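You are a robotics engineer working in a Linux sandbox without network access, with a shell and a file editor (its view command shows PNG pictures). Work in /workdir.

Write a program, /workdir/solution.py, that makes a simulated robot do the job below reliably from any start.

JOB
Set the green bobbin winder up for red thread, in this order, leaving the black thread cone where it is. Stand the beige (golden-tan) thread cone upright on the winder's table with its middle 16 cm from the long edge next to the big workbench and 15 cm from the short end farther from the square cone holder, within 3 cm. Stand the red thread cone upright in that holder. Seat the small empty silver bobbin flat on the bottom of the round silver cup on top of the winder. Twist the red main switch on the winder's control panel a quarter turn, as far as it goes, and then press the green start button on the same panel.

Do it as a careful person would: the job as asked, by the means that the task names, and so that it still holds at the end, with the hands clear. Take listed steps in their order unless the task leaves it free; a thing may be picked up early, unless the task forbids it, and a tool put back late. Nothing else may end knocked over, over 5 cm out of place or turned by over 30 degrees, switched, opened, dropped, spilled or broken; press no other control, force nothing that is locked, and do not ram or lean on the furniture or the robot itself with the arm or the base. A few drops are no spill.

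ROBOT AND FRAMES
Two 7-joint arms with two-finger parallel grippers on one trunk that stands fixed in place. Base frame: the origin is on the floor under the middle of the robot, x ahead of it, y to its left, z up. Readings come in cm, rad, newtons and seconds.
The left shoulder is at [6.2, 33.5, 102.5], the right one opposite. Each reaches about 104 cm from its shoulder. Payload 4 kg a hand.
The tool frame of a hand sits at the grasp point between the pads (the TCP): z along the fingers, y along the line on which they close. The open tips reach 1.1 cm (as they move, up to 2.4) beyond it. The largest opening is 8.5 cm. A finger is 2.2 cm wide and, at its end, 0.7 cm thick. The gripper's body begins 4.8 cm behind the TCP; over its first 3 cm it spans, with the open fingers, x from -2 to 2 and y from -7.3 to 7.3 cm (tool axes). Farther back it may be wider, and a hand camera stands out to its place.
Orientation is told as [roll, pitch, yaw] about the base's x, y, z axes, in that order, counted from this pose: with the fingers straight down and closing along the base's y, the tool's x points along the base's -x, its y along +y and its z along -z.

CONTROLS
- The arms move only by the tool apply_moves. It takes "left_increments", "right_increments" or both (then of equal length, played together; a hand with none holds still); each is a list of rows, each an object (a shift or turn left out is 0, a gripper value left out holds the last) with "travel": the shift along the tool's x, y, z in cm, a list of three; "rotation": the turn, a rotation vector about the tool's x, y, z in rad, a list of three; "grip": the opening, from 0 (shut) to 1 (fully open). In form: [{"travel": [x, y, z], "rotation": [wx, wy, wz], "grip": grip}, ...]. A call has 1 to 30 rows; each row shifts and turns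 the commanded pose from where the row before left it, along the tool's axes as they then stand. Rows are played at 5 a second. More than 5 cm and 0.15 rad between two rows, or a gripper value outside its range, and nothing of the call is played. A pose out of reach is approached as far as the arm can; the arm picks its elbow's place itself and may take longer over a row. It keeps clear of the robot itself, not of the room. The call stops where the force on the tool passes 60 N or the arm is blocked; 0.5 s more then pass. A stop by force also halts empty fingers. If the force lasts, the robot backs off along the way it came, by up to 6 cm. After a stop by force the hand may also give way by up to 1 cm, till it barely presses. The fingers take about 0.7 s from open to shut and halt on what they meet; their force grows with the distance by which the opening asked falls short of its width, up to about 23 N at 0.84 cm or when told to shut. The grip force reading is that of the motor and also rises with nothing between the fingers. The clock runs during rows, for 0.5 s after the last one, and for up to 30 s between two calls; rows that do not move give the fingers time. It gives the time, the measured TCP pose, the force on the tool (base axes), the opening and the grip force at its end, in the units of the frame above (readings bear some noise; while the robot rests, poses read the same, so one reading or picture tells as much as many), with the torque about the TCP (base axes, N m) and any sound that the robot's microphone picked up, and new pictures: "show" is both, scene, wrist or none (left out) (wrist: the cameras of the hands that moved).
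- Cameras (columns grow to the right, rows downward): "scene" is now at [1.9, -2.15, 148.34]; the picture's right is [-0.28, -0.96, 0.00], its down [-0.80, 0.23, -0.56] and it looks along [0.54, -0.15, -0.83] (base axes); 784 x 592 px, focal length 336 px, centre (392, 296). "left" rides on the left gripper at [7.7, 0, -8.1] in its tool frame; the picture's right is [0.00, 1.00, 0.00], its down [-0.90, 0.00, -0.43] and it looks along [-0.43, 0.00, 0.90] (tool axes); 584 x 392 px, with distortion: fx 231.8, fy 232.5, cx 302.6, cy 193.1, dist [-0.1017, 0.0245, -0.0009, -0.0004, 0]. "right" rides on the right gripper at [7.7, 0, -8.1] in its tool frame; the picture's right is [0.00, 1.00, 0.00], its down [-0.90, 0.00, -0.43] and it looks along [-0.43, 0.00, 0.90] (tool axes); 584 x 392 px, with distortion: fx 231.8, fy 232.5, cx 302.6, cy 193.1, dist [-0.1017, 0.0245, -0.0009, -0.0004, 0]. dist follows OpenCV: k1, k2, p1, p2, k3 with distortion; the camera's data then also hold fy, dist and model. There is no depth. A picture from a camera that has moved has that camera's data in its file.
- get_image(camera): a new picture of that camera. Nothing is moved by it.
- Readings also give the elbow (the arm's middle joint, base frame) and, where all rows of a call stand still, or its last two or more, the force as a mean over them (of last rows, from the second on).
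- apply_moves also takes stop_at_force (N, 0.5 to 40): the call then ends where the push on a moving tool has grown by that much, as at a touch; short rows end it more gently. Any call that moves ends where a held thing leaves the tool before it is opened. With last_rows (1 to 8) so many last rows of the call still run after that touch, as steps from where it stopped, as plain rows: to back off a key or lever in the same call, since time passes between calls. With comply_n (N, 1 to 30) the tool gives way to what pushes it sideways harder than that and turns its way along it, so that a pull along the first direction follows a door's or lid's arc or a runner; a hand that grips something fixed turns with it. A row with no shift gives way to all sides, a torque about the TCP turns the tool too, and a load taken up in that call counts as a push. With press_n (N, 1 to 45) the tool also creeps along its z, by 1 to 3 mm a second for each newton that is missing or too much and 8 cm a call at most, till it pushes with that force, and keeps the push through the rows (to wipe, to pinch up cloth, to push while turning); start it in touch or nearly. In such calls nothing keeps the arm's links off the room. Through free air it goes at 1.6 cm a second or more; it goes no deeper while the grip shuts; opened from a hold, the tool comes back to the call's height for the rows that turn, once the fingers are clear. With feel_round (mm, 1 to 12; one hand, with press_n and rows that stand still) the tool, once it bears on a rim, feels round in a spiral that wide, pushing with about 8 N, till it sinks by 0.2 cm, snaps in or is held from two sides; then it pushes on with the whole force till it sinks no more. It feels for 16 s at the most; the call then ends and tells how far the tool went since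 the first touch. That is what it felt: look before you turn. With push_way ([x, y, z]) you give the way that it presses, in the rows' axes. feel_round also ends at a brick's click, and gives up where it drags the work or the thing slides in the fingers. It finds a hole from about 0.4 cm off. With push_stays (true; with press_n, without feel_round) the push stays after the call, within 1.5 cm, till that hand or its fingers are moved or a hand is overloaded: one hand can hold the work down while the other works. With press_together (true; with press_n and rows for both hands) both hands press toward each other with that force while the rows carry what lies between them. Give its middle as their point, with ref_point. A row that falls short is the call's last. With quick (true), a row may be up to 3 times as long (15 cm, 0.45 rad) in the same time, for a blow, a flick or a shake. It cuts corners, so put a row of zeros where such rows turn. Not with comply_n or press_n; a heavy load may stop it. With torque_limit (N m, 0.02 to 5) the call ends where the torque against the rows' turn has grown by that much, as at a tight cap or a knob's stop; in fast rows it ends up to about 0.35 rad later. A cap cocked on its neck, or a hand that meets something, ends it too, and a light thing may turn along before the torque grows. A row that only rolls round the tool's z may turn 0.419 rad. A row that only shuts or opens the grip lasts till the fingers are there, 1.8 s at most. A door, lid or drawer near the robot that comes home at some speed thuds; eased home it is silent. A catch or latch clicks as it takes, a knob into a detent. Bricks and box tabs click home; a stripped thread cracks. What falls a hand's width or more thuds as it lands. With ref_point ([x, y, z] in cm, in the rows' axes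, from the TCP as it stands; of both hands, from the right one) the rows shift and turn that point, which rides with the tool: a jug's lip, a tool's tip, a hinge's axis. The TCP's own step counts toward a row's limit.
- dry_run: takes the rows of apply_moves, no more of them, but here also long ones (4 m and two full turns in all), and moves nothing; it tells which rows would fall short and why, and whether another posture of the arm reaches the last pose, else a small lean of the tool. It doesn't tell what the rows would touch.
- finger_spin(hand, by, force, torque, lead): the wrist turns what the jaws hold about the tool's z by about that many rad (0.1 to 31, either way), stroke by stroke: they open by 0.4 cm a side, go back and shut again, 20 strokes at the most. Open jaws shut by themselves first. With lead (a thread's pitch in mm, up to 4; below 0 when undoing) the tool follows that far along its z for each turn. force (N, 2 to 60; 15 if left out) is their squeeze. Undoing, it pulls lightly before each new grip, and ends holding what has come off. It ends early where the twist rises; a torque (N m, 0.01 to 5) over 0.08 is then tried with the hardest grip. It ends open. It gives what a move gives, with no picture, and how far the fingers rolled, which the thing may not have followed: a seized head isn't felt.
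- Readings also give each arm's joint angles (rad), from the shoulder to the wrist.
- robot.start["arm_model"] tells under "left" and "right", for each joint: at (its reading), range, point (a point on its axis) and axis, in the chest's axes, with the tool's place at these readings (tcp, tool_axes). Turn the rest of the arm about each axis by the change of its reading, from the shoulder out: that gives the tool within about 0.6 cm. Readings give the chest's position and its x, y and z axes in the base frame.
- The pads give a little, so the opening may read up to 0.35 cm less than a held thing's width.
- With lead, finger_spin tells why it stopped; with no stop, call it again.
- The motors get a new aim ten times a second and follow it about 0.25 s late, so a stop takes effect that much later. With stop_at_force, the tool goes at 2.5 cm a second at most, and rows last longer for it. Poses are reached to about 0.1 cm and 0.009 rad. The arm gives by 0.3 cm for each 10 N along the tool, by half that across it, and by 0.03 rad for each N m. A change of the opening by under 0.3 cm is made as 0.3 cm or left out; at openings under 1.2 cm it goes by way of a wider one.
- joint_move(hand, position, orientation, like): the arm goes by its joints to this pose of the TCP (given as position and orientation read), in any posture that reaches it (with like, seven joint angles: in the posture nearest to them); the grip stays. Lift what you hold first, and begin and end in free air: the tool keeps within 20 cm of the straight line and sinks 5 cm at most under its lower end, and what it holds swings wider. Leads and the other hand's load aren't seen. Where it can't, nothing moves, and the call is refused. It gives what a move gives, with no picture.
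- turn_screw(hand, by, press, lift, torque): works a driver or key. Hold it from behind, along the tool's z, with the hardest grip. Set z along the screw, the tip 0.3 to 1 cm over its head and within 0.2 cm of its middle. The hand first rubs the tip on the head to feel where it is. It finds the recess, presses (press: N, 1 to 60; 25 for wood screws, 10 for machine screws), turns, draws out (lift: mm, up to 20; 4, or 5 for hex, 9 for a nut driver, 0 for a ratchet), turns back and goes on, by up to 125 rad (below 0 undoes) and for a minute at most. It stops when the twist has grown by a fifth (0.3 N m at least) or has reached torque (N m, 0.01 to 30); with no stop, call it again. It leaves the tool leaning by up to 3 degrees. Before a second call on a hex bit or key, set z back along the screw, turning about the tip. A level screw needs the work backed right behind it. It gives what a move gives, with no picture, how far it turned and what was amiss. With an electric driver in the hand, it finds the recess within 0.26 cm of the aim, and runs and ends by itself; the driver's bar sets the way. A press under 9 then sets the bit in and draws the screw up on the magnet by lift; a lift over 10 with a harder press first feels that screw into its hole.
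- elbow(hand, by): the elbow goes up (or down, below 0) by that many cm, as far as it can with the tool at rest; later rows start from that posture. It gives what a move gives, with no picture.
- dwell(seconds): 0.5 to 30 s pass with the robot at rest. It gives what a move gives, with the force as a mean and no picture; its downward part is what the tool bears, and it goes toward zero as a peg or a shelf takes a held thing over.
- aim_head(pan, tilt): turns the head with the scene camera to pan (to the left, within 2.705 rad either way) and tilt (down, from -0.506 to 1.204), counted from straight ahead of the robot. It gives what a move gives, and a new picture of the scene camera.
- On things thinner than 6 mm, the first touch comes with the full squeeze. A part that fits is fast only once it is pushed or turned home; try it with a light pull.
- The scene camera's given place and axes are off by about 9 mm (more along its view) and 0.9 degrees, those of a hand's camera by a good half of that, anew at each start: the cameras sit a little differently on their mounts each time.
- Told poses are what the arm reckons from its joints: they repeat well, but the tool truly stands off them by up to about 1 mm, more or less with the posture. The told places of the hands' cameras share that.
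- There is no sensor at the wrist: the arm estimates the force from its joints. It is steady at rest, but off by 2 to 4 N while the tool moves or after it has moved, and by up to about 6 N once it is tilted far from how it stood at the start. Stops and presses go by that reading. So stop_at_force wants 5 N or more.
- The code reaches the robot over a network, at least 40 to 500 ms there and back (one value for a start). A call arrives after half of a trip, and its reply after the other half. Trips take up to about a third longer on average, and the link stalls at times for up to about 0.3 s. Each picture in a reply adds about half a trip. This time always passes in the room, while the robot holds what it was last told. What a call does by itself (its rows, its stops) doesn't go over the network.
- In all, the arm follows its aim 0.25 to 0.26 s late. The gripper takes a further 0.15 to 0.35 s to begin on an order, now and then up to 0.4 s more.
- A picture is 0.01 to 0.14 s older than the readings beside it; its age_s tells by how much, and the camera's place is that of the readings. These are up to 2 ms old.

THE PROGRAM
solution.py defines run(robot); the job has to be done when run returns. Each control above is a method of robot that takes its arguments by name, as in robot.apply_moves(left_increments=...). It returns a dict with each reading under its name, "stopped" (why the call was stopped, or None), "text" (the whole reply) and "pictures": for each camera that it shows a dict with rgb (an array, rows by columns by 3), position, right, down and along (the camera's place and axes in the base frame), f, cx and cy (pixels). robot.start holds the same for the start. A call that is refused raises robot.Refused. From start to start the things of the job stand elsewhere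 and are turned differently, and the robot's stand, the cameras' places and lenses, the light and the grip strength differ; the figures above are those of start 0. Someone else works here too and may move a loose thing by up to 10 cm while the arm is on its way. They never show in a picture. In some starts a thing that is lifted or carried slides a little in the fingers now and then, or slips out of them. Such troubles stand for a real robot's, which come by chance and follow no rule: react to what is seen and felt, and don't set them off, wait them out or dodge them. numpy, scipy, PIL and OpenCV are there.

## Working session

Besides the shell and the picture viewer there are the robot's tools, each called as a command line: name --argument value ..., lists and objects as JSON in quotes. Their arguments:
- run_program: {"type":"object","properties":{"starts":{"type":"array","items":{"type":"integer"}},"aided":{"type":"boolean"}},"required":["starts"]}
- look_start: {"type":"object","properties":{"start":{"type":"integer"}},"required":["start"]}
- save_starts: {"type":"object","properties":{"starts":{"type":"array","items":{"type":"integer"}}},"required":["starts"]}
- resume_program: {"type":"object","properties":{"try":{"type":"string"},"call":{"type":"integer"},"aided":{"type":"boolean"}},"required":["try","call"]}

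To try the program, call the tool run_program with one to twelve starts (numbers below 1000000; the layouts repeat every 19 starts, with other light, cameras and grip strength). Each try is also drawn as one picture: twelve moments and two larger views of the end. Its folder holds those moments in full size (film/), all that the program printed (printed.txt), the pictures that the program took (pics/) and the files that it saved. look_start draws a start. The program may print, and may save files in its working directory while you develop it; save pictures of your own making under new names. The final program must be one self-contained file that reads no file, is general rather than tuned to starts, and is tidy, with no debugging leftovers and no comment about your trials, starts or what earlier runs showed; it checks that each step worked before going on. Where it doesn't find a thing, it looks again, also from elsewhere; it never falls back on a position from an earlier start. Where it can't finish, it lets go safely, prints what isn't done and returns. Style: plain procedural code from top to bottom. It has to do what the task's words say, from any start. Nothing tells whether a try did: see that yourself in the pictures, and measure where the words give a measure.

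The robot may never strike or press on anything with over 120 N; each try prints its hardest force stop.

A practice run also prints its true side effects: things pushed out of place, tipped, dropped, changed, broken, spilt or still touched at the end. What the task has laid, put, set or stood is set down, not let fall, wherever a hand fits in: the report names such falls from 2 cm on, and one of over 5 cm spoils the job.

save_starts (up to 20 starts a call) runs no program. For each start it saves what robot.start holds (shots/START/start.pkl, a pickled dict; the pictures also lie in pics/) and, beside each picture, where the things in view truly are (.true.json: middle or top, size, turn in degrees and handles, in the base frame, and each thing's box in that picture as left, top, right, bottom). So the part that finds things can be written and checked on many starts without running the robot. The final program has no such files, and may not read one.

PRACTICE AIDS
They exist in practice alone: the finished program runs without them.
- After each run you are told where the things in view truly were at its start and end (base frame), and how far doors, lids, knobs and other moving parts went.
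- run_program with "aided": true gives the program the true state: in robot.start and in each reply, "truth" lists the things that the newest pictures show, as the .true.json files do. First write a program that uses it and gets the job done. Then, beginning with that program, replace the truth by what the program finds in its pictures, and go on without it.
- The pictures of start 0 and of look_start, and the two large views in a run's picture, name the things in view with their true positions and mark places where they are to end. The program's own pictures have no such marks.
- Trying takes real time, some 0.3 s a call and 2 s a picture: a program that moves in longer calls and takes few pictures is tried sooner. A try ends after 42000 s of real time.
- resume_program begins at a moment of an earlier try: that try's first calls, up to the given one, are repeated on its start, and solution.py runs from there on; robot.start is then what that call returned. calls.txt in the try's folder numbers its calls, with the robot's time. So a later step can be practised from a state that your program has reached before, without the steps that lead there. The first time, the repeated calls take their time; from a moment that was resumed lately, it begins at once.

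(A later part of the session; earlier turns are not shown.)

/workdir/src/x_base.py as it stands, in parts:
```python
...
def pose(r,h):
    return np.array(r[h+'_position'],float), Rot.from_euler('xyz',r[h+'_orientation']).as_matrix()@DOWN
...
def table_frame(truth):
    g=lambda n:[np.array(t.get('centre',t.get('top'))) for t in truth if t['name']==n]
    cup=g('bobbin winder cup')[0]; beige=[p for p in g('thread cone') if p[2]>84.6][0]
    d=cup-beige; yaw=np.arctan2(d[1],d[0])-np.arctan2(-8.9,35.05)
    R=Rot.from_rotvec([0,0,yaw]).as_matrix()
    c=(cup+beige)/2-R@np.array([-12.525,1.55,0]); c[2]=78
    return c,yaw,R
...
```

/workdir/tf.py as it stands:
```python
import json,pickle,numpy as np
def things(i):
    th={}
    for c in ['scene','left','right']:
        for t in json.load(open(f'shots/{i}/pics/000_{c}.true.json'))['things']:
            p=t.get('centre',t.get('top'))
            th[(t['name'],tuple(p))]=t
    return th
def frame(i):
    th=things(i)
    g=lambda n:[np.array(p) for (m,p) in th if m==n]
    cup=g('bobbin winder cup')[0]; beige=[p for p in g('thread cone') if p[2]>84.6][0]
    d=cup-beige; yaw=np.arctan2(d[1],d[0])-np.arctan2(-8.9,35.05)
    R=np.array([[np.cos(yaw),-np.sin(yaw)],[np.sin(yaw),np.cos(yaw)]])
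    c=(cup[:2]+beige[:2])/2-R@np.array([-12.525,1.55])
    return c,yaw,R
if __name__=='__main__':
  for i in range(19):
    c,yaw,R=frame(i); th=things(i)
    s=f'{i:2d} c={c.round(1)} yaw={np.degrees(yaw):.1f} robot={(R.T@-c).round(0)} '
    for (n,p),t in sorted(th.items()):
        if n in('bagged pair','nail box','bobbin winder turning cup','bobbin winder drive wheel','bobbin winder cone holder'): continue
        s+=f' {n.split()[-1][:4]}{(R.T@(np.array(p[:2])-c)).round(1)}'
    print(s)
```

View /workdir/v/a.png

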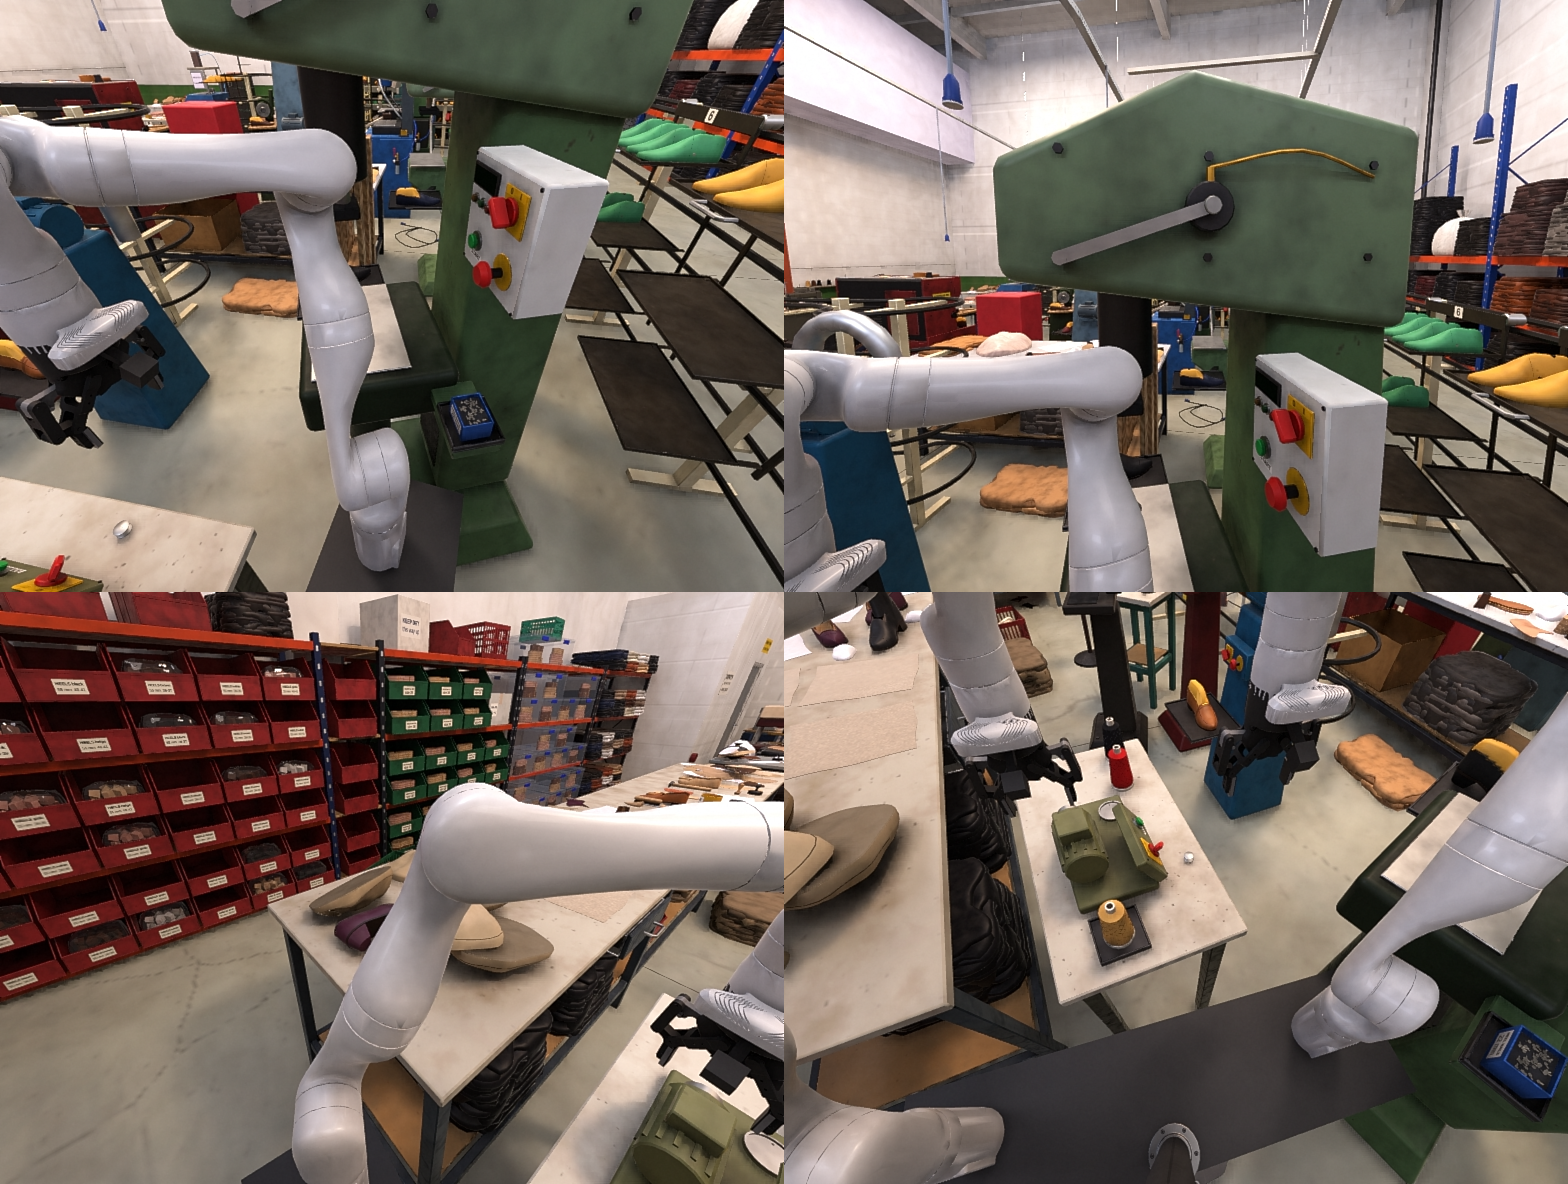

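View /workdir/v/b.png

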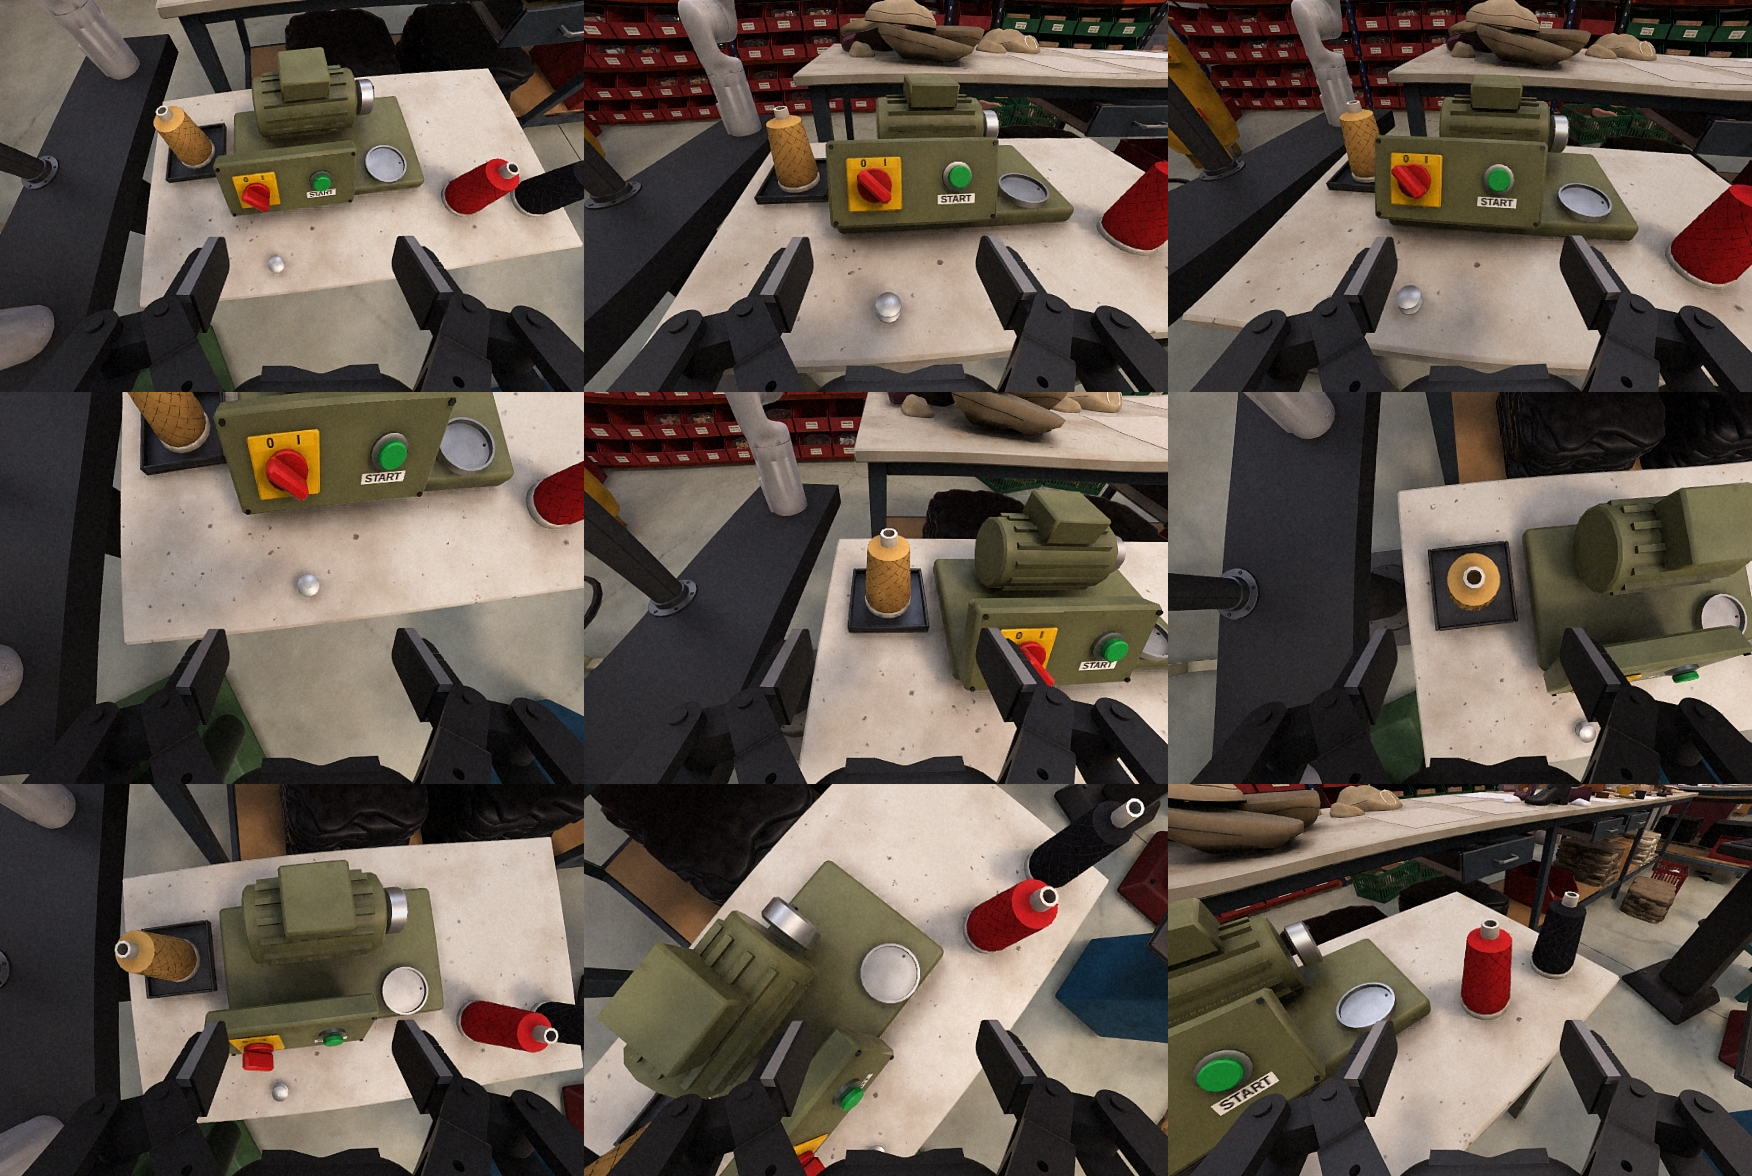

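```bash
cd /workdir
cat > geo.py <<'E'
import json,cv2,numpy as np
from tf import frame
def load(path,start):
    d=json.load(open(path+'.json')); c,yaw,R2=frame(start)
    T=np.eye(3);T[:2,:2]=R2; o=np.array([*c,78.])
    C=T.T@np.column_stack([d['right'],d['down'],d['along']])
    K=np.array([[d['f'],0,d['cx']],[0,d.get('fy',d['f']),d['cy']],[0,0,1]])
    return dict(img=cv2.imread(path+'.png'),C=C,p=T.T@(np.array(d['position'])-o),K=K,D=np.array(d.get('dist',[0]*5),float))
def ray(c,uv):
    x=cv2.undistortPoints(np.array([[uv]],float),c['K'],c['D'])[0,0]; r=c['C']@[*x,1]; return r/np.linalg.norm(r)
def proj(c,P):
    X=(np.atleast_2d(P)-c['p'])@c['C']
    return cv2.projectPoints(X,np.zeros(3),np.zeros(3),c['K'],c['D'])[0][:,0]
def tri(obs):
    A=np.zeros((3,3));b=np.zeros(3)
    for c,uv in obs:
        r=ray(c,uv);M=np.eye(3)-np.outer(r,r);A+=M;b+=M@c['p']
    X=np.linalg.solve(A,b)
    return X.round(1),[round(float(np.linalg.norm(proj(c,X)[0]-uv)),1) for c,uv in obs]
def onz(c,uv,z):
    r=ray(c,uv);return (c['p']+r*(z-c['p'][2])/r[2]).round(1)
E
cat > m1.py <<'E'
from geo import *
ids=(8,11,15,22,26,30,33,37,41)
H={i:load(f'runs/002_start0/pics/{i:03d}_right',0) for i in ids}
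def m(x,y):
    return H[ids[(y//392)*3+x//584]],(x%584,y%392)
for n,o in dict(pTL=[(826,140),(1374,137),(216,155),(968,599),(217,404)],pTR=[(998,138),(1547,139),(354,141),(1160,597),(1331,990)],pBL=[(830,226),(1375,220),(230,216),(243,513)],pBR=[(995,220),(1544,226),(356,201),(423,488)],
 btn=[(321,183),(958,179),(1498,180),(392,456),(1114,650),(1221,1075)],cup=[(385,162),(1023,188),(1584,200),(404,989),(890,972),(1365,1004)],
 beigetop=[(163,111),(889,533),(1474,577),(123,948)],redtop=[(511,170),(550,1035),(1046,897),(1490,924)],
 baseFR=[(423,180),(1074,208),(1636,230),(443,1010),(943,953),(1431,996)],baseFL=[(407,97),(430,888),(828,860),(1371,947)],baseNL=[(934,559),(1521,529),(220,910)],
 box1=[(277,50),(279,866),(1037,489)],box2=[(323,48),(346,860),(1083,490),(685,972)],box3=[(327,83),(354,929),(1110,521),(741,1022)],box4=[(280,87),(284,935),(1055,521)],
 h1=[(850,570),(1428,548)],h2=[(923,567),(1506,541),(214,921)],h3=[(929,626),(1518,622),(217,990)],h4=[(848,627),(1434,629),(145,998),(167,178)],
 t1=[(491,68),(552,838),(1456,892)],t2=[(581,246),(1108,876),(1622,980)],t3=[(140,305),(125,643)],t4=[(838,539),(1398,492),(122,879)],wheel=[(372,96),(404,908),(996,122),(1567,132)],bob=[(276,263),(888,303),(1409,297),(308,585),(280,1090)]).items():
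    print(n,*tri([m(*p) for p in o]))
S={i:load(f'shots/{i}/pics/000_scene',i) for i in range(19)}
A={i:load(f'runs/002_start0/pics/00{i}_scene',0) for i in (1,2,3)}
print('bed corner near-left', tri([(S[0],(552,308)),(S[4],(626,409)),(S[5],(1474-784,461)),(S[6],(579,921-592)),(A[1],(303,418)),(S[7],(911-784,988-592))]))
print('bed corner far', tri([(S[0],(660,198)),(A[1],(300,283))]))
print('box',tri([(A[1],(607,183)),(A[2],(1387-784,402))]))
print('bench corner',tri([(S[0],(168,412)),(S[4],(259,381)),(S[5],(1033-784,397)),(S[6],(251,991-592)),(S[7],(1085-784,752-592)),(S[1],(1066-784,406))]))
E
python3 m1.py
```

```text
pTL [-21.8  -2.5  11.9] [1.3, 6.4, 3.4, 0.6, 5.2]
pTR [ 0.  -2.2 10.9] [6.2, 14.1, 10.2, 10.0, 39.2]
pBL [-21.9  -8.9   3.7] [2.1, 2.6, 1.6, 1.7]
pBR [-1.2 -8.5  3.8] [2.5, 1.9, 2.5, 4.1]
btn [-7.  -7.6  9.5] [1.2, 1.7, 0.8, 2.1, 1.3, 4.2]
cup [ 5.3 -2.8  3.9] [1.5, 0.9, 0.8, 1.2, 2.1, 1.6]
beigetop [-29.7   6.   13.4] [0.4, 0.2, 0.8, 1.0]
redtop [19.3 -9.9 12.6] [1.4, 1.8, 2.0, 1.1]
baseFR [11.8 -6.6  2.8] [2.2, 0.8, 3.6, 0.6, 2.3, 5.5]
baseFL [12.8 12.9  1.8] [9.0, 2.6, 4.7, 7.8]
baseNL [-21.8  13.1   2.3] [1.1, 1.6, 1.2]
box1 [-11.   11.1  16.9] [1.5, 1.3, 1.9]
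box2 [-4.8  9.9 17.1] [3.3, 12.2, 4.3, 30.5]
box3 [-4.9  3.9 16.6] [0.7, 7.2, 5.1, 17.3]
box4 [-11.2   4.8  16.1] [0.4, 0.7, 0.8]
h1 [-35.9  12.2   0.8] [2.3, 2.8]
h2 [-23.6  12.    1.1] [2.5, 3.3, 3.2]
h3 [-23.8   0.4   1.4] [1.5, 1.4, 1.3]
h4 [-35.5   0.5   1.7] [1.5, 1.1, 1.6, 1.5]
t1 [39.5 21.5  0.4] [1.7, 0.4, 1.1]
t2 [ 41.8 -21.9  -1.7] [4.1, 2.8, 1.5]
t3 [-39.4 -21.8  -0. ] [0.5, 0.6]
t4 [-39.7  21.8   0.1] [0.7, 1.2, 0.6]
wheel [4.2 8.  9.3] [1.8, 1.5, 2.7, 1.9]
bob [-15.4 -17.    0.7] [0.5, 1.4, 0.4, 1.7, 0.6]
bed corner near-left (array([-42. , -43.9,   2.5]), [8.7, 4.7, 13.8, 7.7, 13.2, 2.5])
bed corner far (array([-21.7, -95. ,   7.7]), [8.2, 5.6])
box (array([-87.5, -41.3,  63. ]), [1.9, 1.9])
bench corner (array([-36.2,  37.2,  10.1]), [10.1, 4.9, 4.6, 2.1, 1.6, 6.2])
```

```bash
cd /workdir; cat > src/x2.py <<'E'
def run(robot):
    S['r']=robot.start
    c,yaw,T=table_frame(robot.start['truth'])
    W=lambda u,v,z: c+T@np.array([u,v,z])
    t=W(-50,-70,0); pan=np.arctan2(t[1],t[0])
    if pan>0:
        p,R=pose(S['r'],'left')
    for tilt in (0.25,0.75):
        r=robot.aim_head(pan=pan,tilt=tilt)
    t=W(70,-30,0); r=robot.aim_head(pan=np.arctan2(t[1],t[0]),tilt=0.45)
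E
cat src/x_base.py src/x2.py > solution.py
```

```text
(no output)
```

run_program --starts '[7,14,10]' --aided true

```text
start 7: the program ran to its end; ended at 7 s after 3 calls; force stops 0; side effects: none; picture: runs/003_start7/film.png
truly, at the start (base frame, cm): thread cone middle [86.7, -16.5, 84.9], turned -131.0 degrees; winder table top [62.5, -35.2, 78.0], turned 49.0 degrees; thread cone middle [39.7, -45.5, 84.4], turned 75.0 degrees; bobbin winder cone holder top [86.7, -16.5, 78.5], turned -131.0 degrees; bobbin middle [52.2, -50.0, 78.7], turned -47.0 degrees; bobbin winder cup top [56.9, -37.0, 81.6], turned -131.0 degrees; bobbin winder main switch middle [67.1, -17.0, 87.4], turned to -0.0 degrees (shut 0.0, open 90.0); bobbin winder start button middle [61.6, -24.7, 87.5], slid to -0.0 (shut 0.0, open 0.4); thread cone middle [31.7, -52.1, 84.4], turned -41.0 degrees; nail box middle [82.5, 52.4, 92.7], turned -21.0 degrees; bobbin winder turning cup middle [56.9, -37.0, 81.5], turned to 0.0 degrees (shut 0.0, open 360.0)
truly, at the end (base frame, cm): thread cone middle [86.7, -16.5, 84.9], turned -131.0 degrees; winder table top [62.5, -35.2, 78.0], turned 49.0 degrees; thread cone middle [39.7, -45.5, 84.4], turned 75.0 degrees; bobbin winder cone holder top [86.7, -16.5, 78.5], turned -131.0 degrees; bobbin middle [52.2, -50.0, 78.7], turned -47.0 degrees; bobbin winder cup top [56.9, -37.0, 81.6], turned -131.0 degrees; bobbin winder main switch middle [67.1, -17.0, 87.4], turned to -0.0 degrees (shut 0.0, open 90.0); thread cone middle [31.7, -52.1, 84.4], turned -41.0 degrees; nail box middle [82.5, 52.4, 92.7], turned -21.0 degrees; bobbin winder turning cup middle [56.9, -37.0, 81.5], turned to 0.0 degrees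 (shut 0.0, open 360.0)
truly, parts that move: bobbin winder main switch turns from 0 (shut) to 90 (open) degrees: -0 at the start, -0 to -0 on the way, -0 at the end; bobbin winder start button slides from 0 (shut) to 4 (open) mm: -0 at the start, -0 to -0 on the way, -0 at the end; bobbin winder turning cup turns from 0 (shut) to 360 (open) degrees: 0 at the start, 0 to 0 on the way, 0 at the end; heel nailer ram slides from 0 (shut) to 170 (open) mm: -0 at the start, -0 to -0 on the way, -0 at the end; heel nailer emergency stop slides from 0 (shut) to 8 (open) mm: 0 at the start, 0 to 0 on the way, 0 at the end; heel nailer main switch turns from 0 (shut) to 90 (open) degrees: -0 at the start, -0 to -0 on the way, -0 at the end; heel nailer air cock turns from 0 (shut) to 90 (open) degrees: 0 at the start, 0 to 0 on the way, 0 at the end

start 14: the program ran to its end; ended at 5 s after 3 calls; force stops 0; side effects: none; picture: runs/003_start14/film.png
truly, at the start (base frame, cm): thread cone middle [33.8, -26.8, 84.9], turned 5.0 degrees; thread cone middle [83.0, -46.5, 84.4], turned -83.0 degrees; bobbin winder cone holder top [33.8, -26.8, 78.5], turned 5.0 degrees; bobbin middle [77.8, -23.8, 78.7], turned 25.0 degrees; bobbin winder cup top [69.4, -32.8, 81.6], turned 5.0 degrees; bobbin winder main switch middle [48.2, -40.1, 87.4], turned to -0.0 degrees (shut 0.0, open 90.0); bobbin winder start button middle [57.5, -38.4, 87.5], slid to -0.0 (shut 0.0, open 0.4); bobbin winder drive wheel middle [65.7, -22.1, 86.5], turned to -0.0 degrees (shut 0.0, open 360.0); bagged pair middle [59.0, 24.8, 93.4], turned -16.0 degrees; bobbin winder turning cup middle [69.4, -32.8, 81.5], turned to 0.0 degrees (shut 0.0, open 360.0); bagged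 pair middle [52.9, 35.1, 104.5], turned 74.0 degrees
truly, at the end (base frame, cm): thread cone middle [33.8, -26.8, 84.9], turned 5.0 degrees; thread cone middle [83.0, -46.5, 84.4], turned -83.0 degrees; bobbin winder cone holder top [33.8, -26.8, 78.5], turned 5.0 degrees; bobbin middle [77.8, -23.8, 78.7], turned 25.0 degrees; bobbin winder cup top [69.4, -32.8, 81.6], turned 5.0 degrees; bobbin winder main switch middle [48.2, -40.1, 87.4], turned to -0.0 degrees (shut 0.0, open 90.0); bobbin winder start button middle [57.5, -38.4, 87.5], slid to -0.0 (shut 0.0, open 0.4); bobbin winder drive wheel middle [65.7, -22.1, 86.5], turned to -0.0 degrees (shut 0.0, open 360.0); bagged pair middle [59.0, 24.8, 93.4], turned -16.0 degrees; bobbin winder turning cup middle [69.4, -32.8, 81.5], turned to 0.0 degrees (shut 0.0, open 360.0); bagged pair middle [52.9, 35.1, 104.5], turned 74.0 degrees
truly, parts that move: bobbin winder main switch turns from 0 (shut) to 90 (open) degrees: -0 at the start, -0 to -0 on the way, -0 at the end; bobbin winder start button slides from 0 (shut) to 4 (open) mm: -0 at the start, -0 to -0 on the way, -0 at the end; bobbin winder drive wheel turns from 0 (shut) to 360 (open) degrees: -0 at the start, -0 to -0 on the way, -0 at the end; bobbin winder turning cup turns from 0 (shut) to 360 (open) degrees: 0 at the start, 0 to 0 on the way, 0 at the end

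start 10: the program ran to its end; ended at 6 s after 3 calls; force stops 0; side effects: none; picture: runs/003_start10/film.png
truly, at the start (base frame, cm): thread cone middle [33.8, 6.4, 84.9], turned 4.0 degrees; winder table top [64.1, 2.3, 78.0], turned -176.0 degrees; thread cone middle [81.4, -12.8, 84.4], turned 150.0 degrees; bobbin winder cone holder top [33.8, 6.4, 78.5], turned 4.0 degrees; bobbin middle [73.2, -5.4, 78.7], turned 118.0 degrees; bobbin winder cup top [69.3, -0.3, 81.6], turned 4.0 degrees; bobbin winder main switch middle [48.0, -7.2, 87.4], turned to -0.0 degrees (shut 0.0, open 90.0); bobbin winder start button middle [57.3, -5.7, 87.5], slid to -0.0 (shut 0.0, open 0.4); bobbin winder drive wheel middle [65.9, 10.5, 86.5], turned to -0.0 degrees (shut 0.0, open 360.0)
truly, at the end (base frame, cm): thread cone middle [33.8, 6.4, 84.9], turned 4.0 degrees; winder table top [64.1, 2.3, 78.0], turned -176.0 degrees; thread cone middle [81.4, -12.8, 84.4], turned 150.0 degrees; bobbin winder cone holder top [33.8, 6.4, 78.5], turned 4.0 degrees; bobbin middle [73.2, -5.4, 78.7], turned 118.0 degrees; bobbin winder cup top [69.3, -0.3, 81.6], turned 4.0 degrees; bobbin winder main switch middle [48.0, -7.2, 87.4], turned to -0.0 degrees (shut 0.0, open 90.0); bobbin winder start button middle [57.3, -5.7, 87.5], slid to -0.0 (shut 0.0, open 0.4); bobbin winder drive wheel middle [65.9, 10.5, 86.5], turned to -0.0 degrees (shut 0.0, open 360.0)
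truly, parts that move: bobbin winder main switch turns from 0 (shut) to 90 (open) degrees: -0 at the start, -0 to -0 on the way, -0 at the end; bobbin winder start button slides from 0 (shut) to 4 (open) mm: -0 at the start, -0 to -0 on the way, -0 at the end; bobbin winder drive wheel turns from 0 (shut) to 360 (open) degrees: -0 at the start, -0 to -0 on the way, -0 at the end
```

```bash
cd /workdir; python3 -c "
import cv2,numpy as np
ims=[cv2.imread(f'runs/003_start{s}/pics/00{i}_scene.png') for s,i in ((7,1),(7,2),(14,1),(14,2))]
cv2.imwrite('v/a.png',np.vstack([np.hstack(ims[:2]),np.hstack(ims[2:])]))
"
```

```text
(no output)
```

View /workdir/v/a.png

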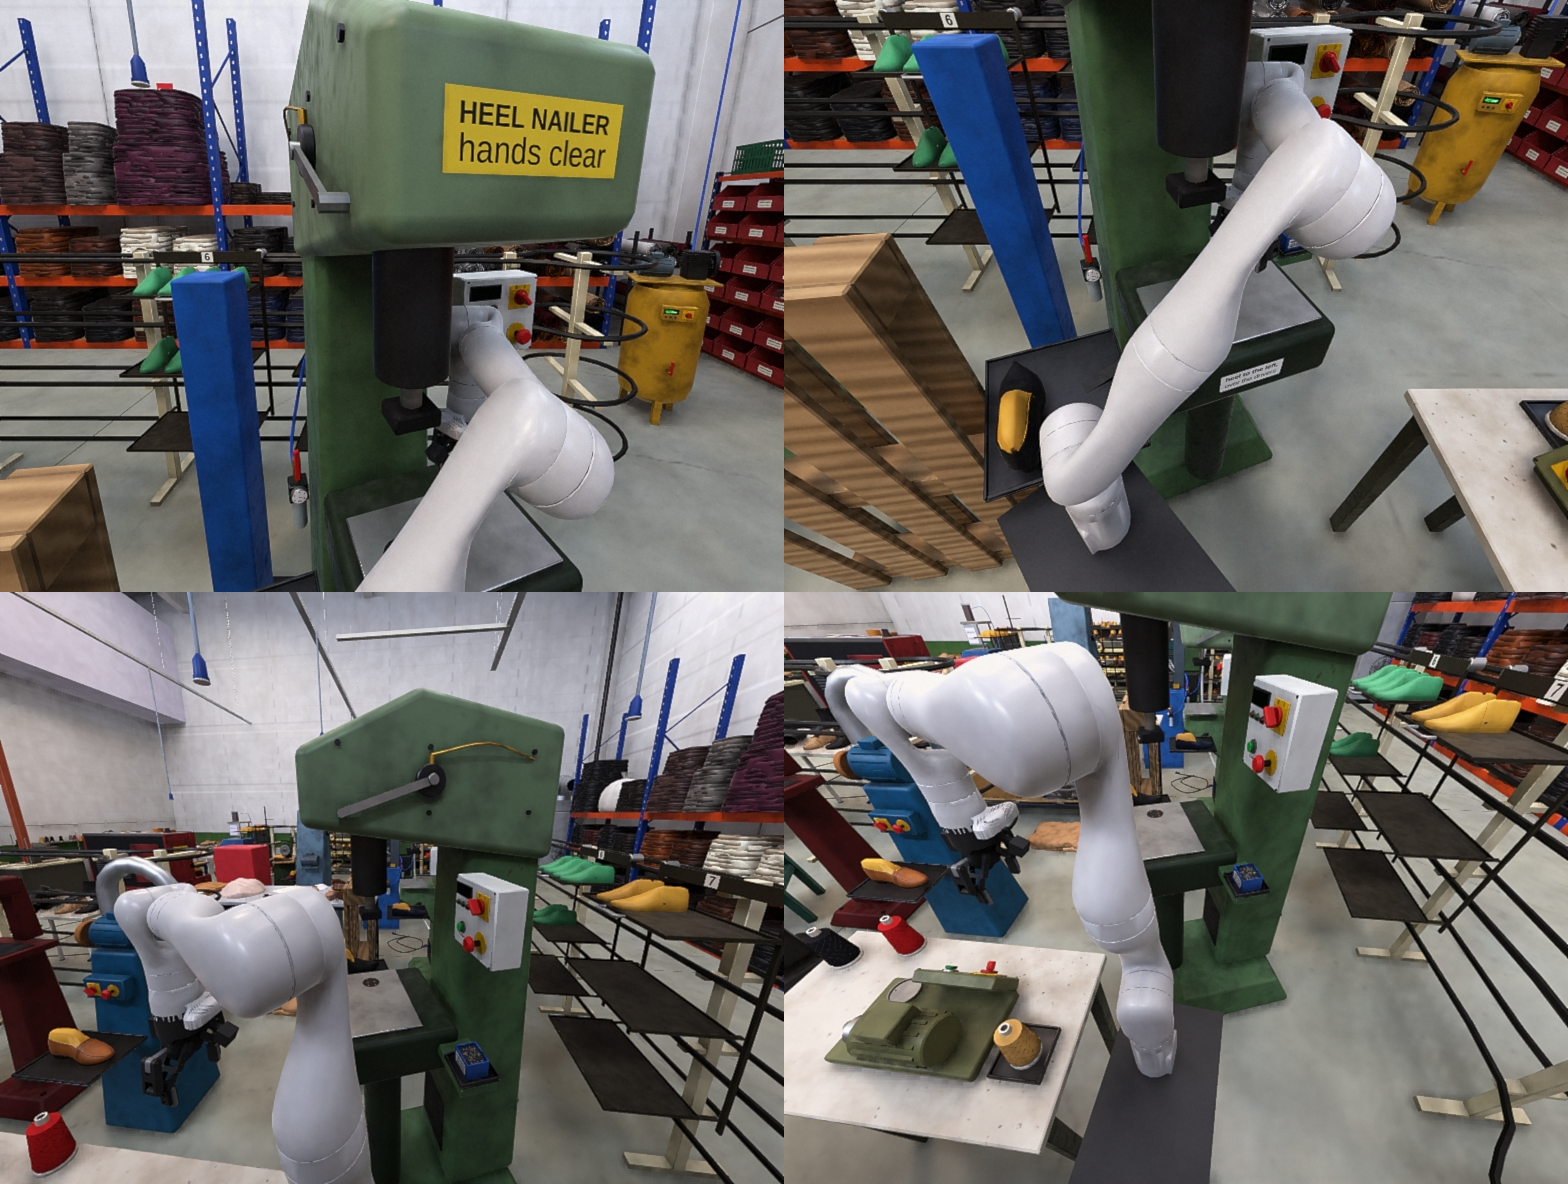

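```bash
cd /workdir; cat > m2.py <<'E'
from geo import *
S={i:load(f'shots/{i}/pics/000_scene',i) for i in range(19)}
A={i:load(f'runs/002_start0/pics/00{i}_scene',0) for i in (1,2,3)}
B={(s,i):load(f'runs/003_start{s}/pics/00{i}_scene',s) for s in (7,14,10) for i in (1,2,3)}
print('head bottom',tri([(B[7,1],(635,232)),(B[14,1],(300,230)),(A[2],(216,278))]))
print('head top',tri([(B[7,1],(655,58)),(B[14,1],(297,160)),(A[2],(212,160))]))
print('head back bottom',tri([(B[14,1],(548,262)),(A[2],(612,326))]))
print('ram',tri([(B[7,1],(410,378)),(B[14,1],(368,300))]))
print('block',tri([(B[7,1],(412,425)),(B[14,1],(367,323))]))
print('box',tri([(B[7,1],(535,273)),(B[14,1],(490,298)),(A[2],(540,408))]))
print('box',tri([(B[7,1],(463,278)),(B[14,1],(457,282)),(A[2],(472,356))]))
print('bed',tri([(S[0],(552,308)),(B[7,2],(549,325)),(B[7,1],(580,575)),(S[4],(626,409))]))
print('bench',tri([(S[0],(168,412)),(S[4],(259,381)),(S[7],(1085-784,752-592))]),tri([(S[0],(168,412)),(S[1],(282,406)),(S[5],(249,397))]))
for i in (1,2,14,4):
    import tf
    c,yaw,R=tf.frame(i)
    for (n,p),t in tf.things(i).items():
        if 'bag' in n: print((R.T@(np.array(p[:2])-c)).round(0),p[2]-78,t['yaw']-np.degrees(yaw))
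def box(c,lo,hi,col):
    import itertools
    for a in itertools.product((0,1),repeat=3):
        for k in range(3):
            if a[k]==0:
                p=np.array([(lo,hi)[a[j]][j] for j in range(3)],float);q=p.copy();q[k]=hi[k]
                P=p+np.linspace(0,1,60)[:,None]*(q-p); ok=((P-c['p'])@c['C'][:,2])>5
                if ok.sum()>1: cv2.polylines(c['img'],[np.clip(proj(c,P[ok]),-5000,5000).astype(np.int32)],False,col,1)
boxes=[((-82,-100,-5),(-40,-50,16)),((-105,-100,62),(-36,-54,110)),((-66,-86,25),(-48,-66,62)),((-100,-70,25),(-76,-44,60)),((-38,37,0),(200,130,11)),((-22,43,11),(30,85,31))]
cs=[B[7,1],B[7,2],B[10,1],B[14,2],S[7],S[1]]
for c in cs:
    for b in boxes: box(c,*b,(0,255,255))
ims=[cv2.resize(c['img'],(588,444),interpolation=cv2.INTER_AREA) for c in cs]
cv2.imwrite('v/a.png',np.vstack([np.hstack(ims[:3]),np.hstack(ims[3:])]))
E
python3 m2.py
```

```text
head bottom (array([-35.4, -46.8,  75.1]), [11.3, 1.0, 9.3])
head top (array([-36.5, -46.2,  92. ]), [3.5, 6.5, 10.9])
head back bottom (array([-116.2, -103.4,   60.8]), [0.5, 0.6])
ram (array([-47. , -71.5,  50.5]), [3.9, 1.8])
block (array([-46.4, -71.2,  42.4]), [4.1, 1.8])
box (array([-80.5, -40.2,  61.2]), [3.1, 1.7, 9.7])
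box (array([-74.7, -58.5,  61.3]), [3.9, 3.2, 9.7])
bed (array([-44.9, -38.8,  11. ]), [9.9, 9.4, 10.1, 13.6])
bench (array([-36.2,  36.1,  10.7]), [6.2, 5.2, 0.5]) (array([-34.9,  38.4,   7.8]), [9.0, 3.2, 5.1])
[-1. 55.] 15.400000000000006 -19.943403177124676
[-6. 66.] 26.5 70.05659682287532
[-1. 55.] 15.400000000000006 -20.326396587700778
[-1. 55.] 15.400000000000006 -20.680909160303415
[-6. 66.] 26.5 69.31909083969659
[-1. 55.] 15.400000000000006 -20.019663459728424
```

View /workdir/v/a.png

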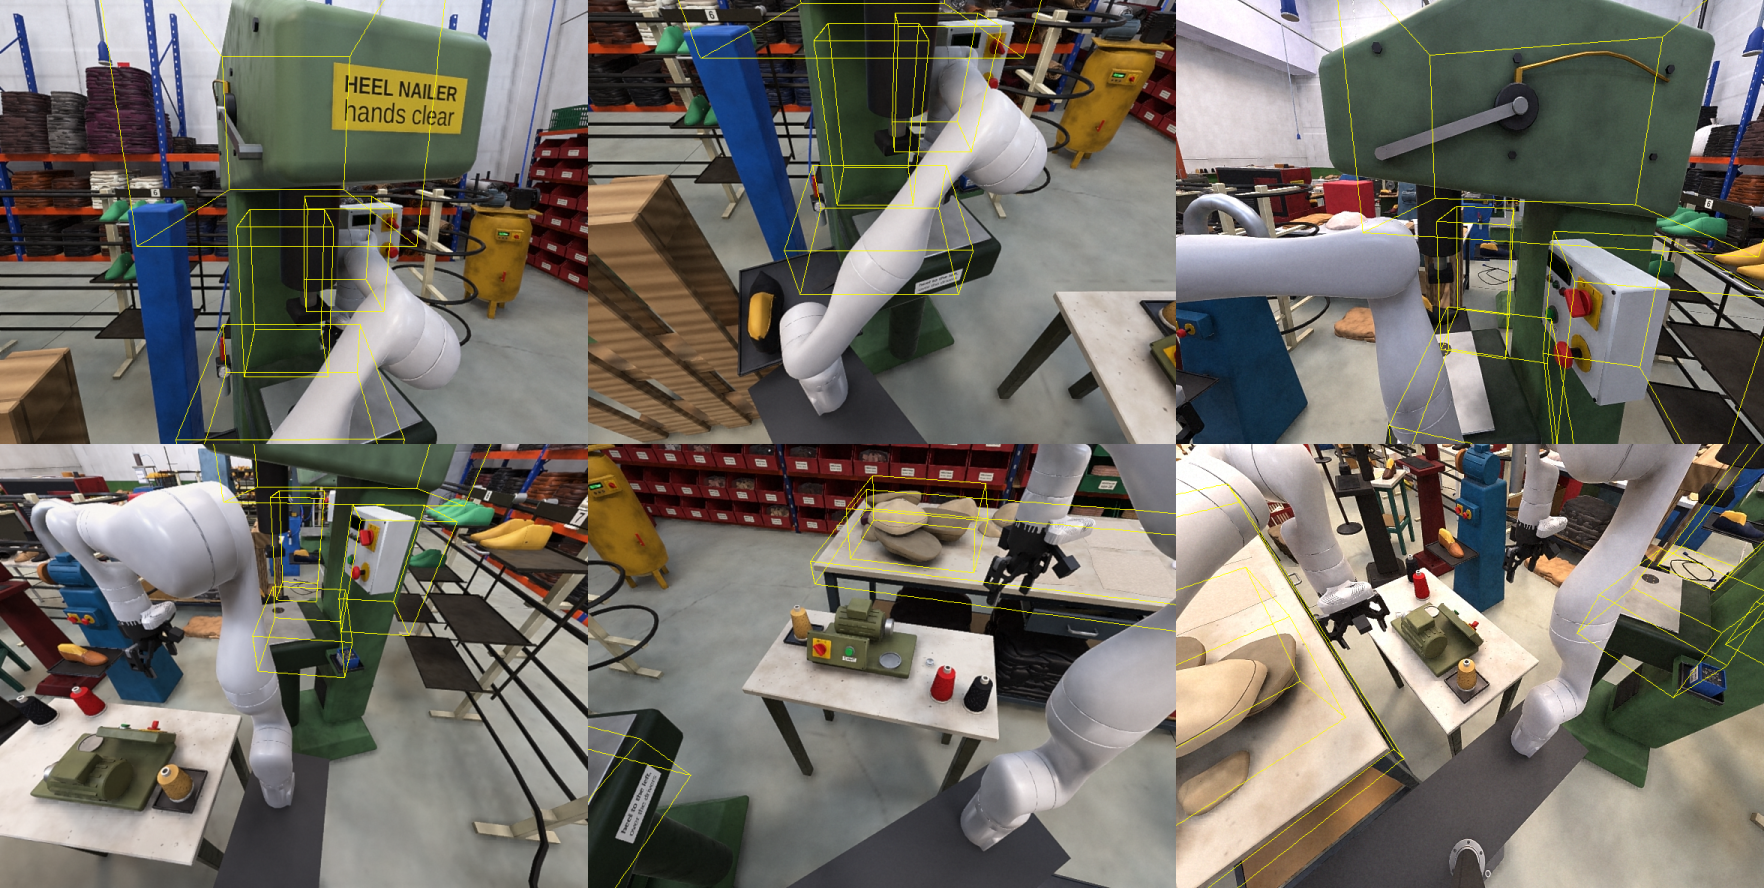

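```bash
cd /workdir; python3 - <<'E'
import pickle,numpy as np,tf
L=pickle.load(open('runs/002_start0/log.pkl','rb'))
c,yaw,R=tf.frame(0)
seen=set()
for r in L:
    for t in r.get('truth') or []:
        p=t.get('centre',t.get('top')); k=(t['name'],tuple(p))
        if k in seen: continue
        seen.add(k)
        q=np.r_[R.T@(np.array(p[:2])-c),p[2]-78].round(0)
        if np.hypot(*q[:2])<150: print(t['name'],q,t.get('size'),None if 'yaw' not in t else round(t['yaw']-np.degrees(yaw)), None if 'axis' not in t else np.r_[R.T@t['axis'][:2],t['axis'][2]].round(2))
print([k for k in L[-1].keys()])
E
```

```text
thread cone [-30.   6.   7.] [7.2, 6.8, 12.8] 0 None
thread cone [ 19. -10.   6.] [7.2, 6.8, 12.8] 61 None
bobbin winder cone holder [-30.   6.   0.] [10.0, 10.0] 0 None
bobbin [-16. -17.   1.] [2.6, 2.5, 1.4] 73 None
bobbin winder cup [ 5. -3.  4.] [4.6, 4.6] 0 None
bobbin winder main switch [-17.  -8.   9.] None None [-0.01  0.87 -0.5 ]
bobbin winder start button [-7. -7. 10.] None None [-0.01  0.87 -0.5 ]
bobbin winder drive wheel [2. 8. 8.] None None [1. 0. 0.]
bobbin winder turning cup [ 5. -3.  4.] None None [0. 0. 1.]
winder table [-0.  0.  0.] [74.0, 38.0] -180 None
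thread cone [ 33. -12.   6.] [7.2, 6.8, 12.8] 90 None
['stopped', 'text', 'time_s', 'left_position', 'left_orientation', 'left_wrist_force', 'left_wrist_torque', 'left_width', 'left_finger_force', 'left_joint angles', 'left_elbow', 'right_position', 'right_orientation', 'right_wrist_force', 'right_wrist_torque', 'right_width', 'right_finger_force', 'right_joint angles', 'right_elbow', "right joints allow a turn about the tool's z of", 'chest position', 'chest axes', 'head pan, tilt', 'stops so far', 'truth', 'pictures']
```

```bash
cd /workdir; cat > m3.py <<'E'
from geo import *
import itertools
S={i:load(f'shots/{i}/pics/000_scene',i) for i in range(19)}
A={i:load(f'runs/002_start0/pics/00{i}_scene',0) for i in (1,2,3)}
B={(s,i):load(f'runs/003_start{s}/pics/00{i}_scene',s) for s in (7,14,10) for i in (1,2,3)}
for z in (11,13,15,19):
    print(z,'bed edges', onz(B[7,2],(549,325),z),onz(B[7,2],(440,365),z),onz(B[7,2],(490,258),z),'|',onz(S[0],(552,308),z),onz(S[0],(660,198),z),onz(S[0],(720,395),z),'|',onz(B[14,2],(455,260),z),onz(B[14,2],(370,277),z))
print(tri([(B[7,1],(352,247)),(A[2],(300,290))]))
def box(c,cen,half,ang,col=(0,255,255)):
    a=np.radians(ang);T=np.array([[np.cos(a),-np.sin(a),0],[np.sin(a),np.cos(a),0],[0,0,1]])
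    for s in itertools.product((-1,1),repeat=3):
        for k in range(3):
            if s[k]<0:
                p=np.array(s)*np.array(half,float);q=p.copy();q[k]*=-1
                P=(p+np.linspace(0,1,60)[:,None]*(q-p))@T.T+cen; ok=((P-c['p'])@c['C'][:,2])>5
                if ok.sum()>1: cv2.polylines(c['img'],[np.clip(proj(c,P[ok]),-5000,5000).astype(np.int32)],False,col,2)
boxes=[((-54,-72,5),(21,27,9),30),((-72,-82,92),(42,16,20),30),((-47,-71,56),(7,7,16),30),((-84,-52,46),(6,11,15),30),((-88,-92,30),(12,14,45),30)]
cs=[B[7,1],B[7,2],B[10,1],B[14,2],B[14,1],S[1]]
for c in cs:
    for b in boxes: box(c,*b)
ims=[cv2.resize(c['img'],(490,370),interpolation=cv2.INTER_AREA) for c in cs]
cv2.imwrite('v/a.png',np.vstack([np.hstack(ims[:3]),np.hstack(ims[3:])]))
E
python3 m3.py
```

```text
11 bed edges [-47.  -39.4  11. ] [-36.2 -64.6  11. ] [-71.3 -47.8  11. ] | [-42.9 -38.4  11. ] [-25.6 -86.3  11. ] [-69.3 -54.7  11. ] | [-78.5 -58.9  11. ] [-51.  -46.7  11. ]
13 bed edges [-45.1 -40.6  13. ] [-34.7 -64.9  13. ] [-68.7 -48.7  13. ] | [-43.7 -36.9  13. ] [-26.9 -83.1  13. ] [-69.1 -52.6  13. ] | [-78.1 -56.1  13. ] [-51.5 -44.3  13. ]
15 bed edges [-43.3 -41.7  15. ] [-33.2 -65.2  15. ] [-66.1 -49.5  15. ] | [-44.4 -35.4  15. ] [-28.2 -80.   15. ] [-68.9 -50.6  15. ] | [-77.7 -53.3  15. ] [-52.  -41.9  15. ]
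19 bed edges [-39.6 -44.   19. ] [-30.3 -65.9  19. ] [-60.8 -51.3  19. ] | [-45.8 -32.4  19. ] [-30.8 -73.8  19. ] [-68.6 -46.4  19. ] | [-76.9 -47.7  19. ] [-53.  -37.1  19. ]
(array([-34.4, -78.7,  72.2]), [0.9, 0.4])
```

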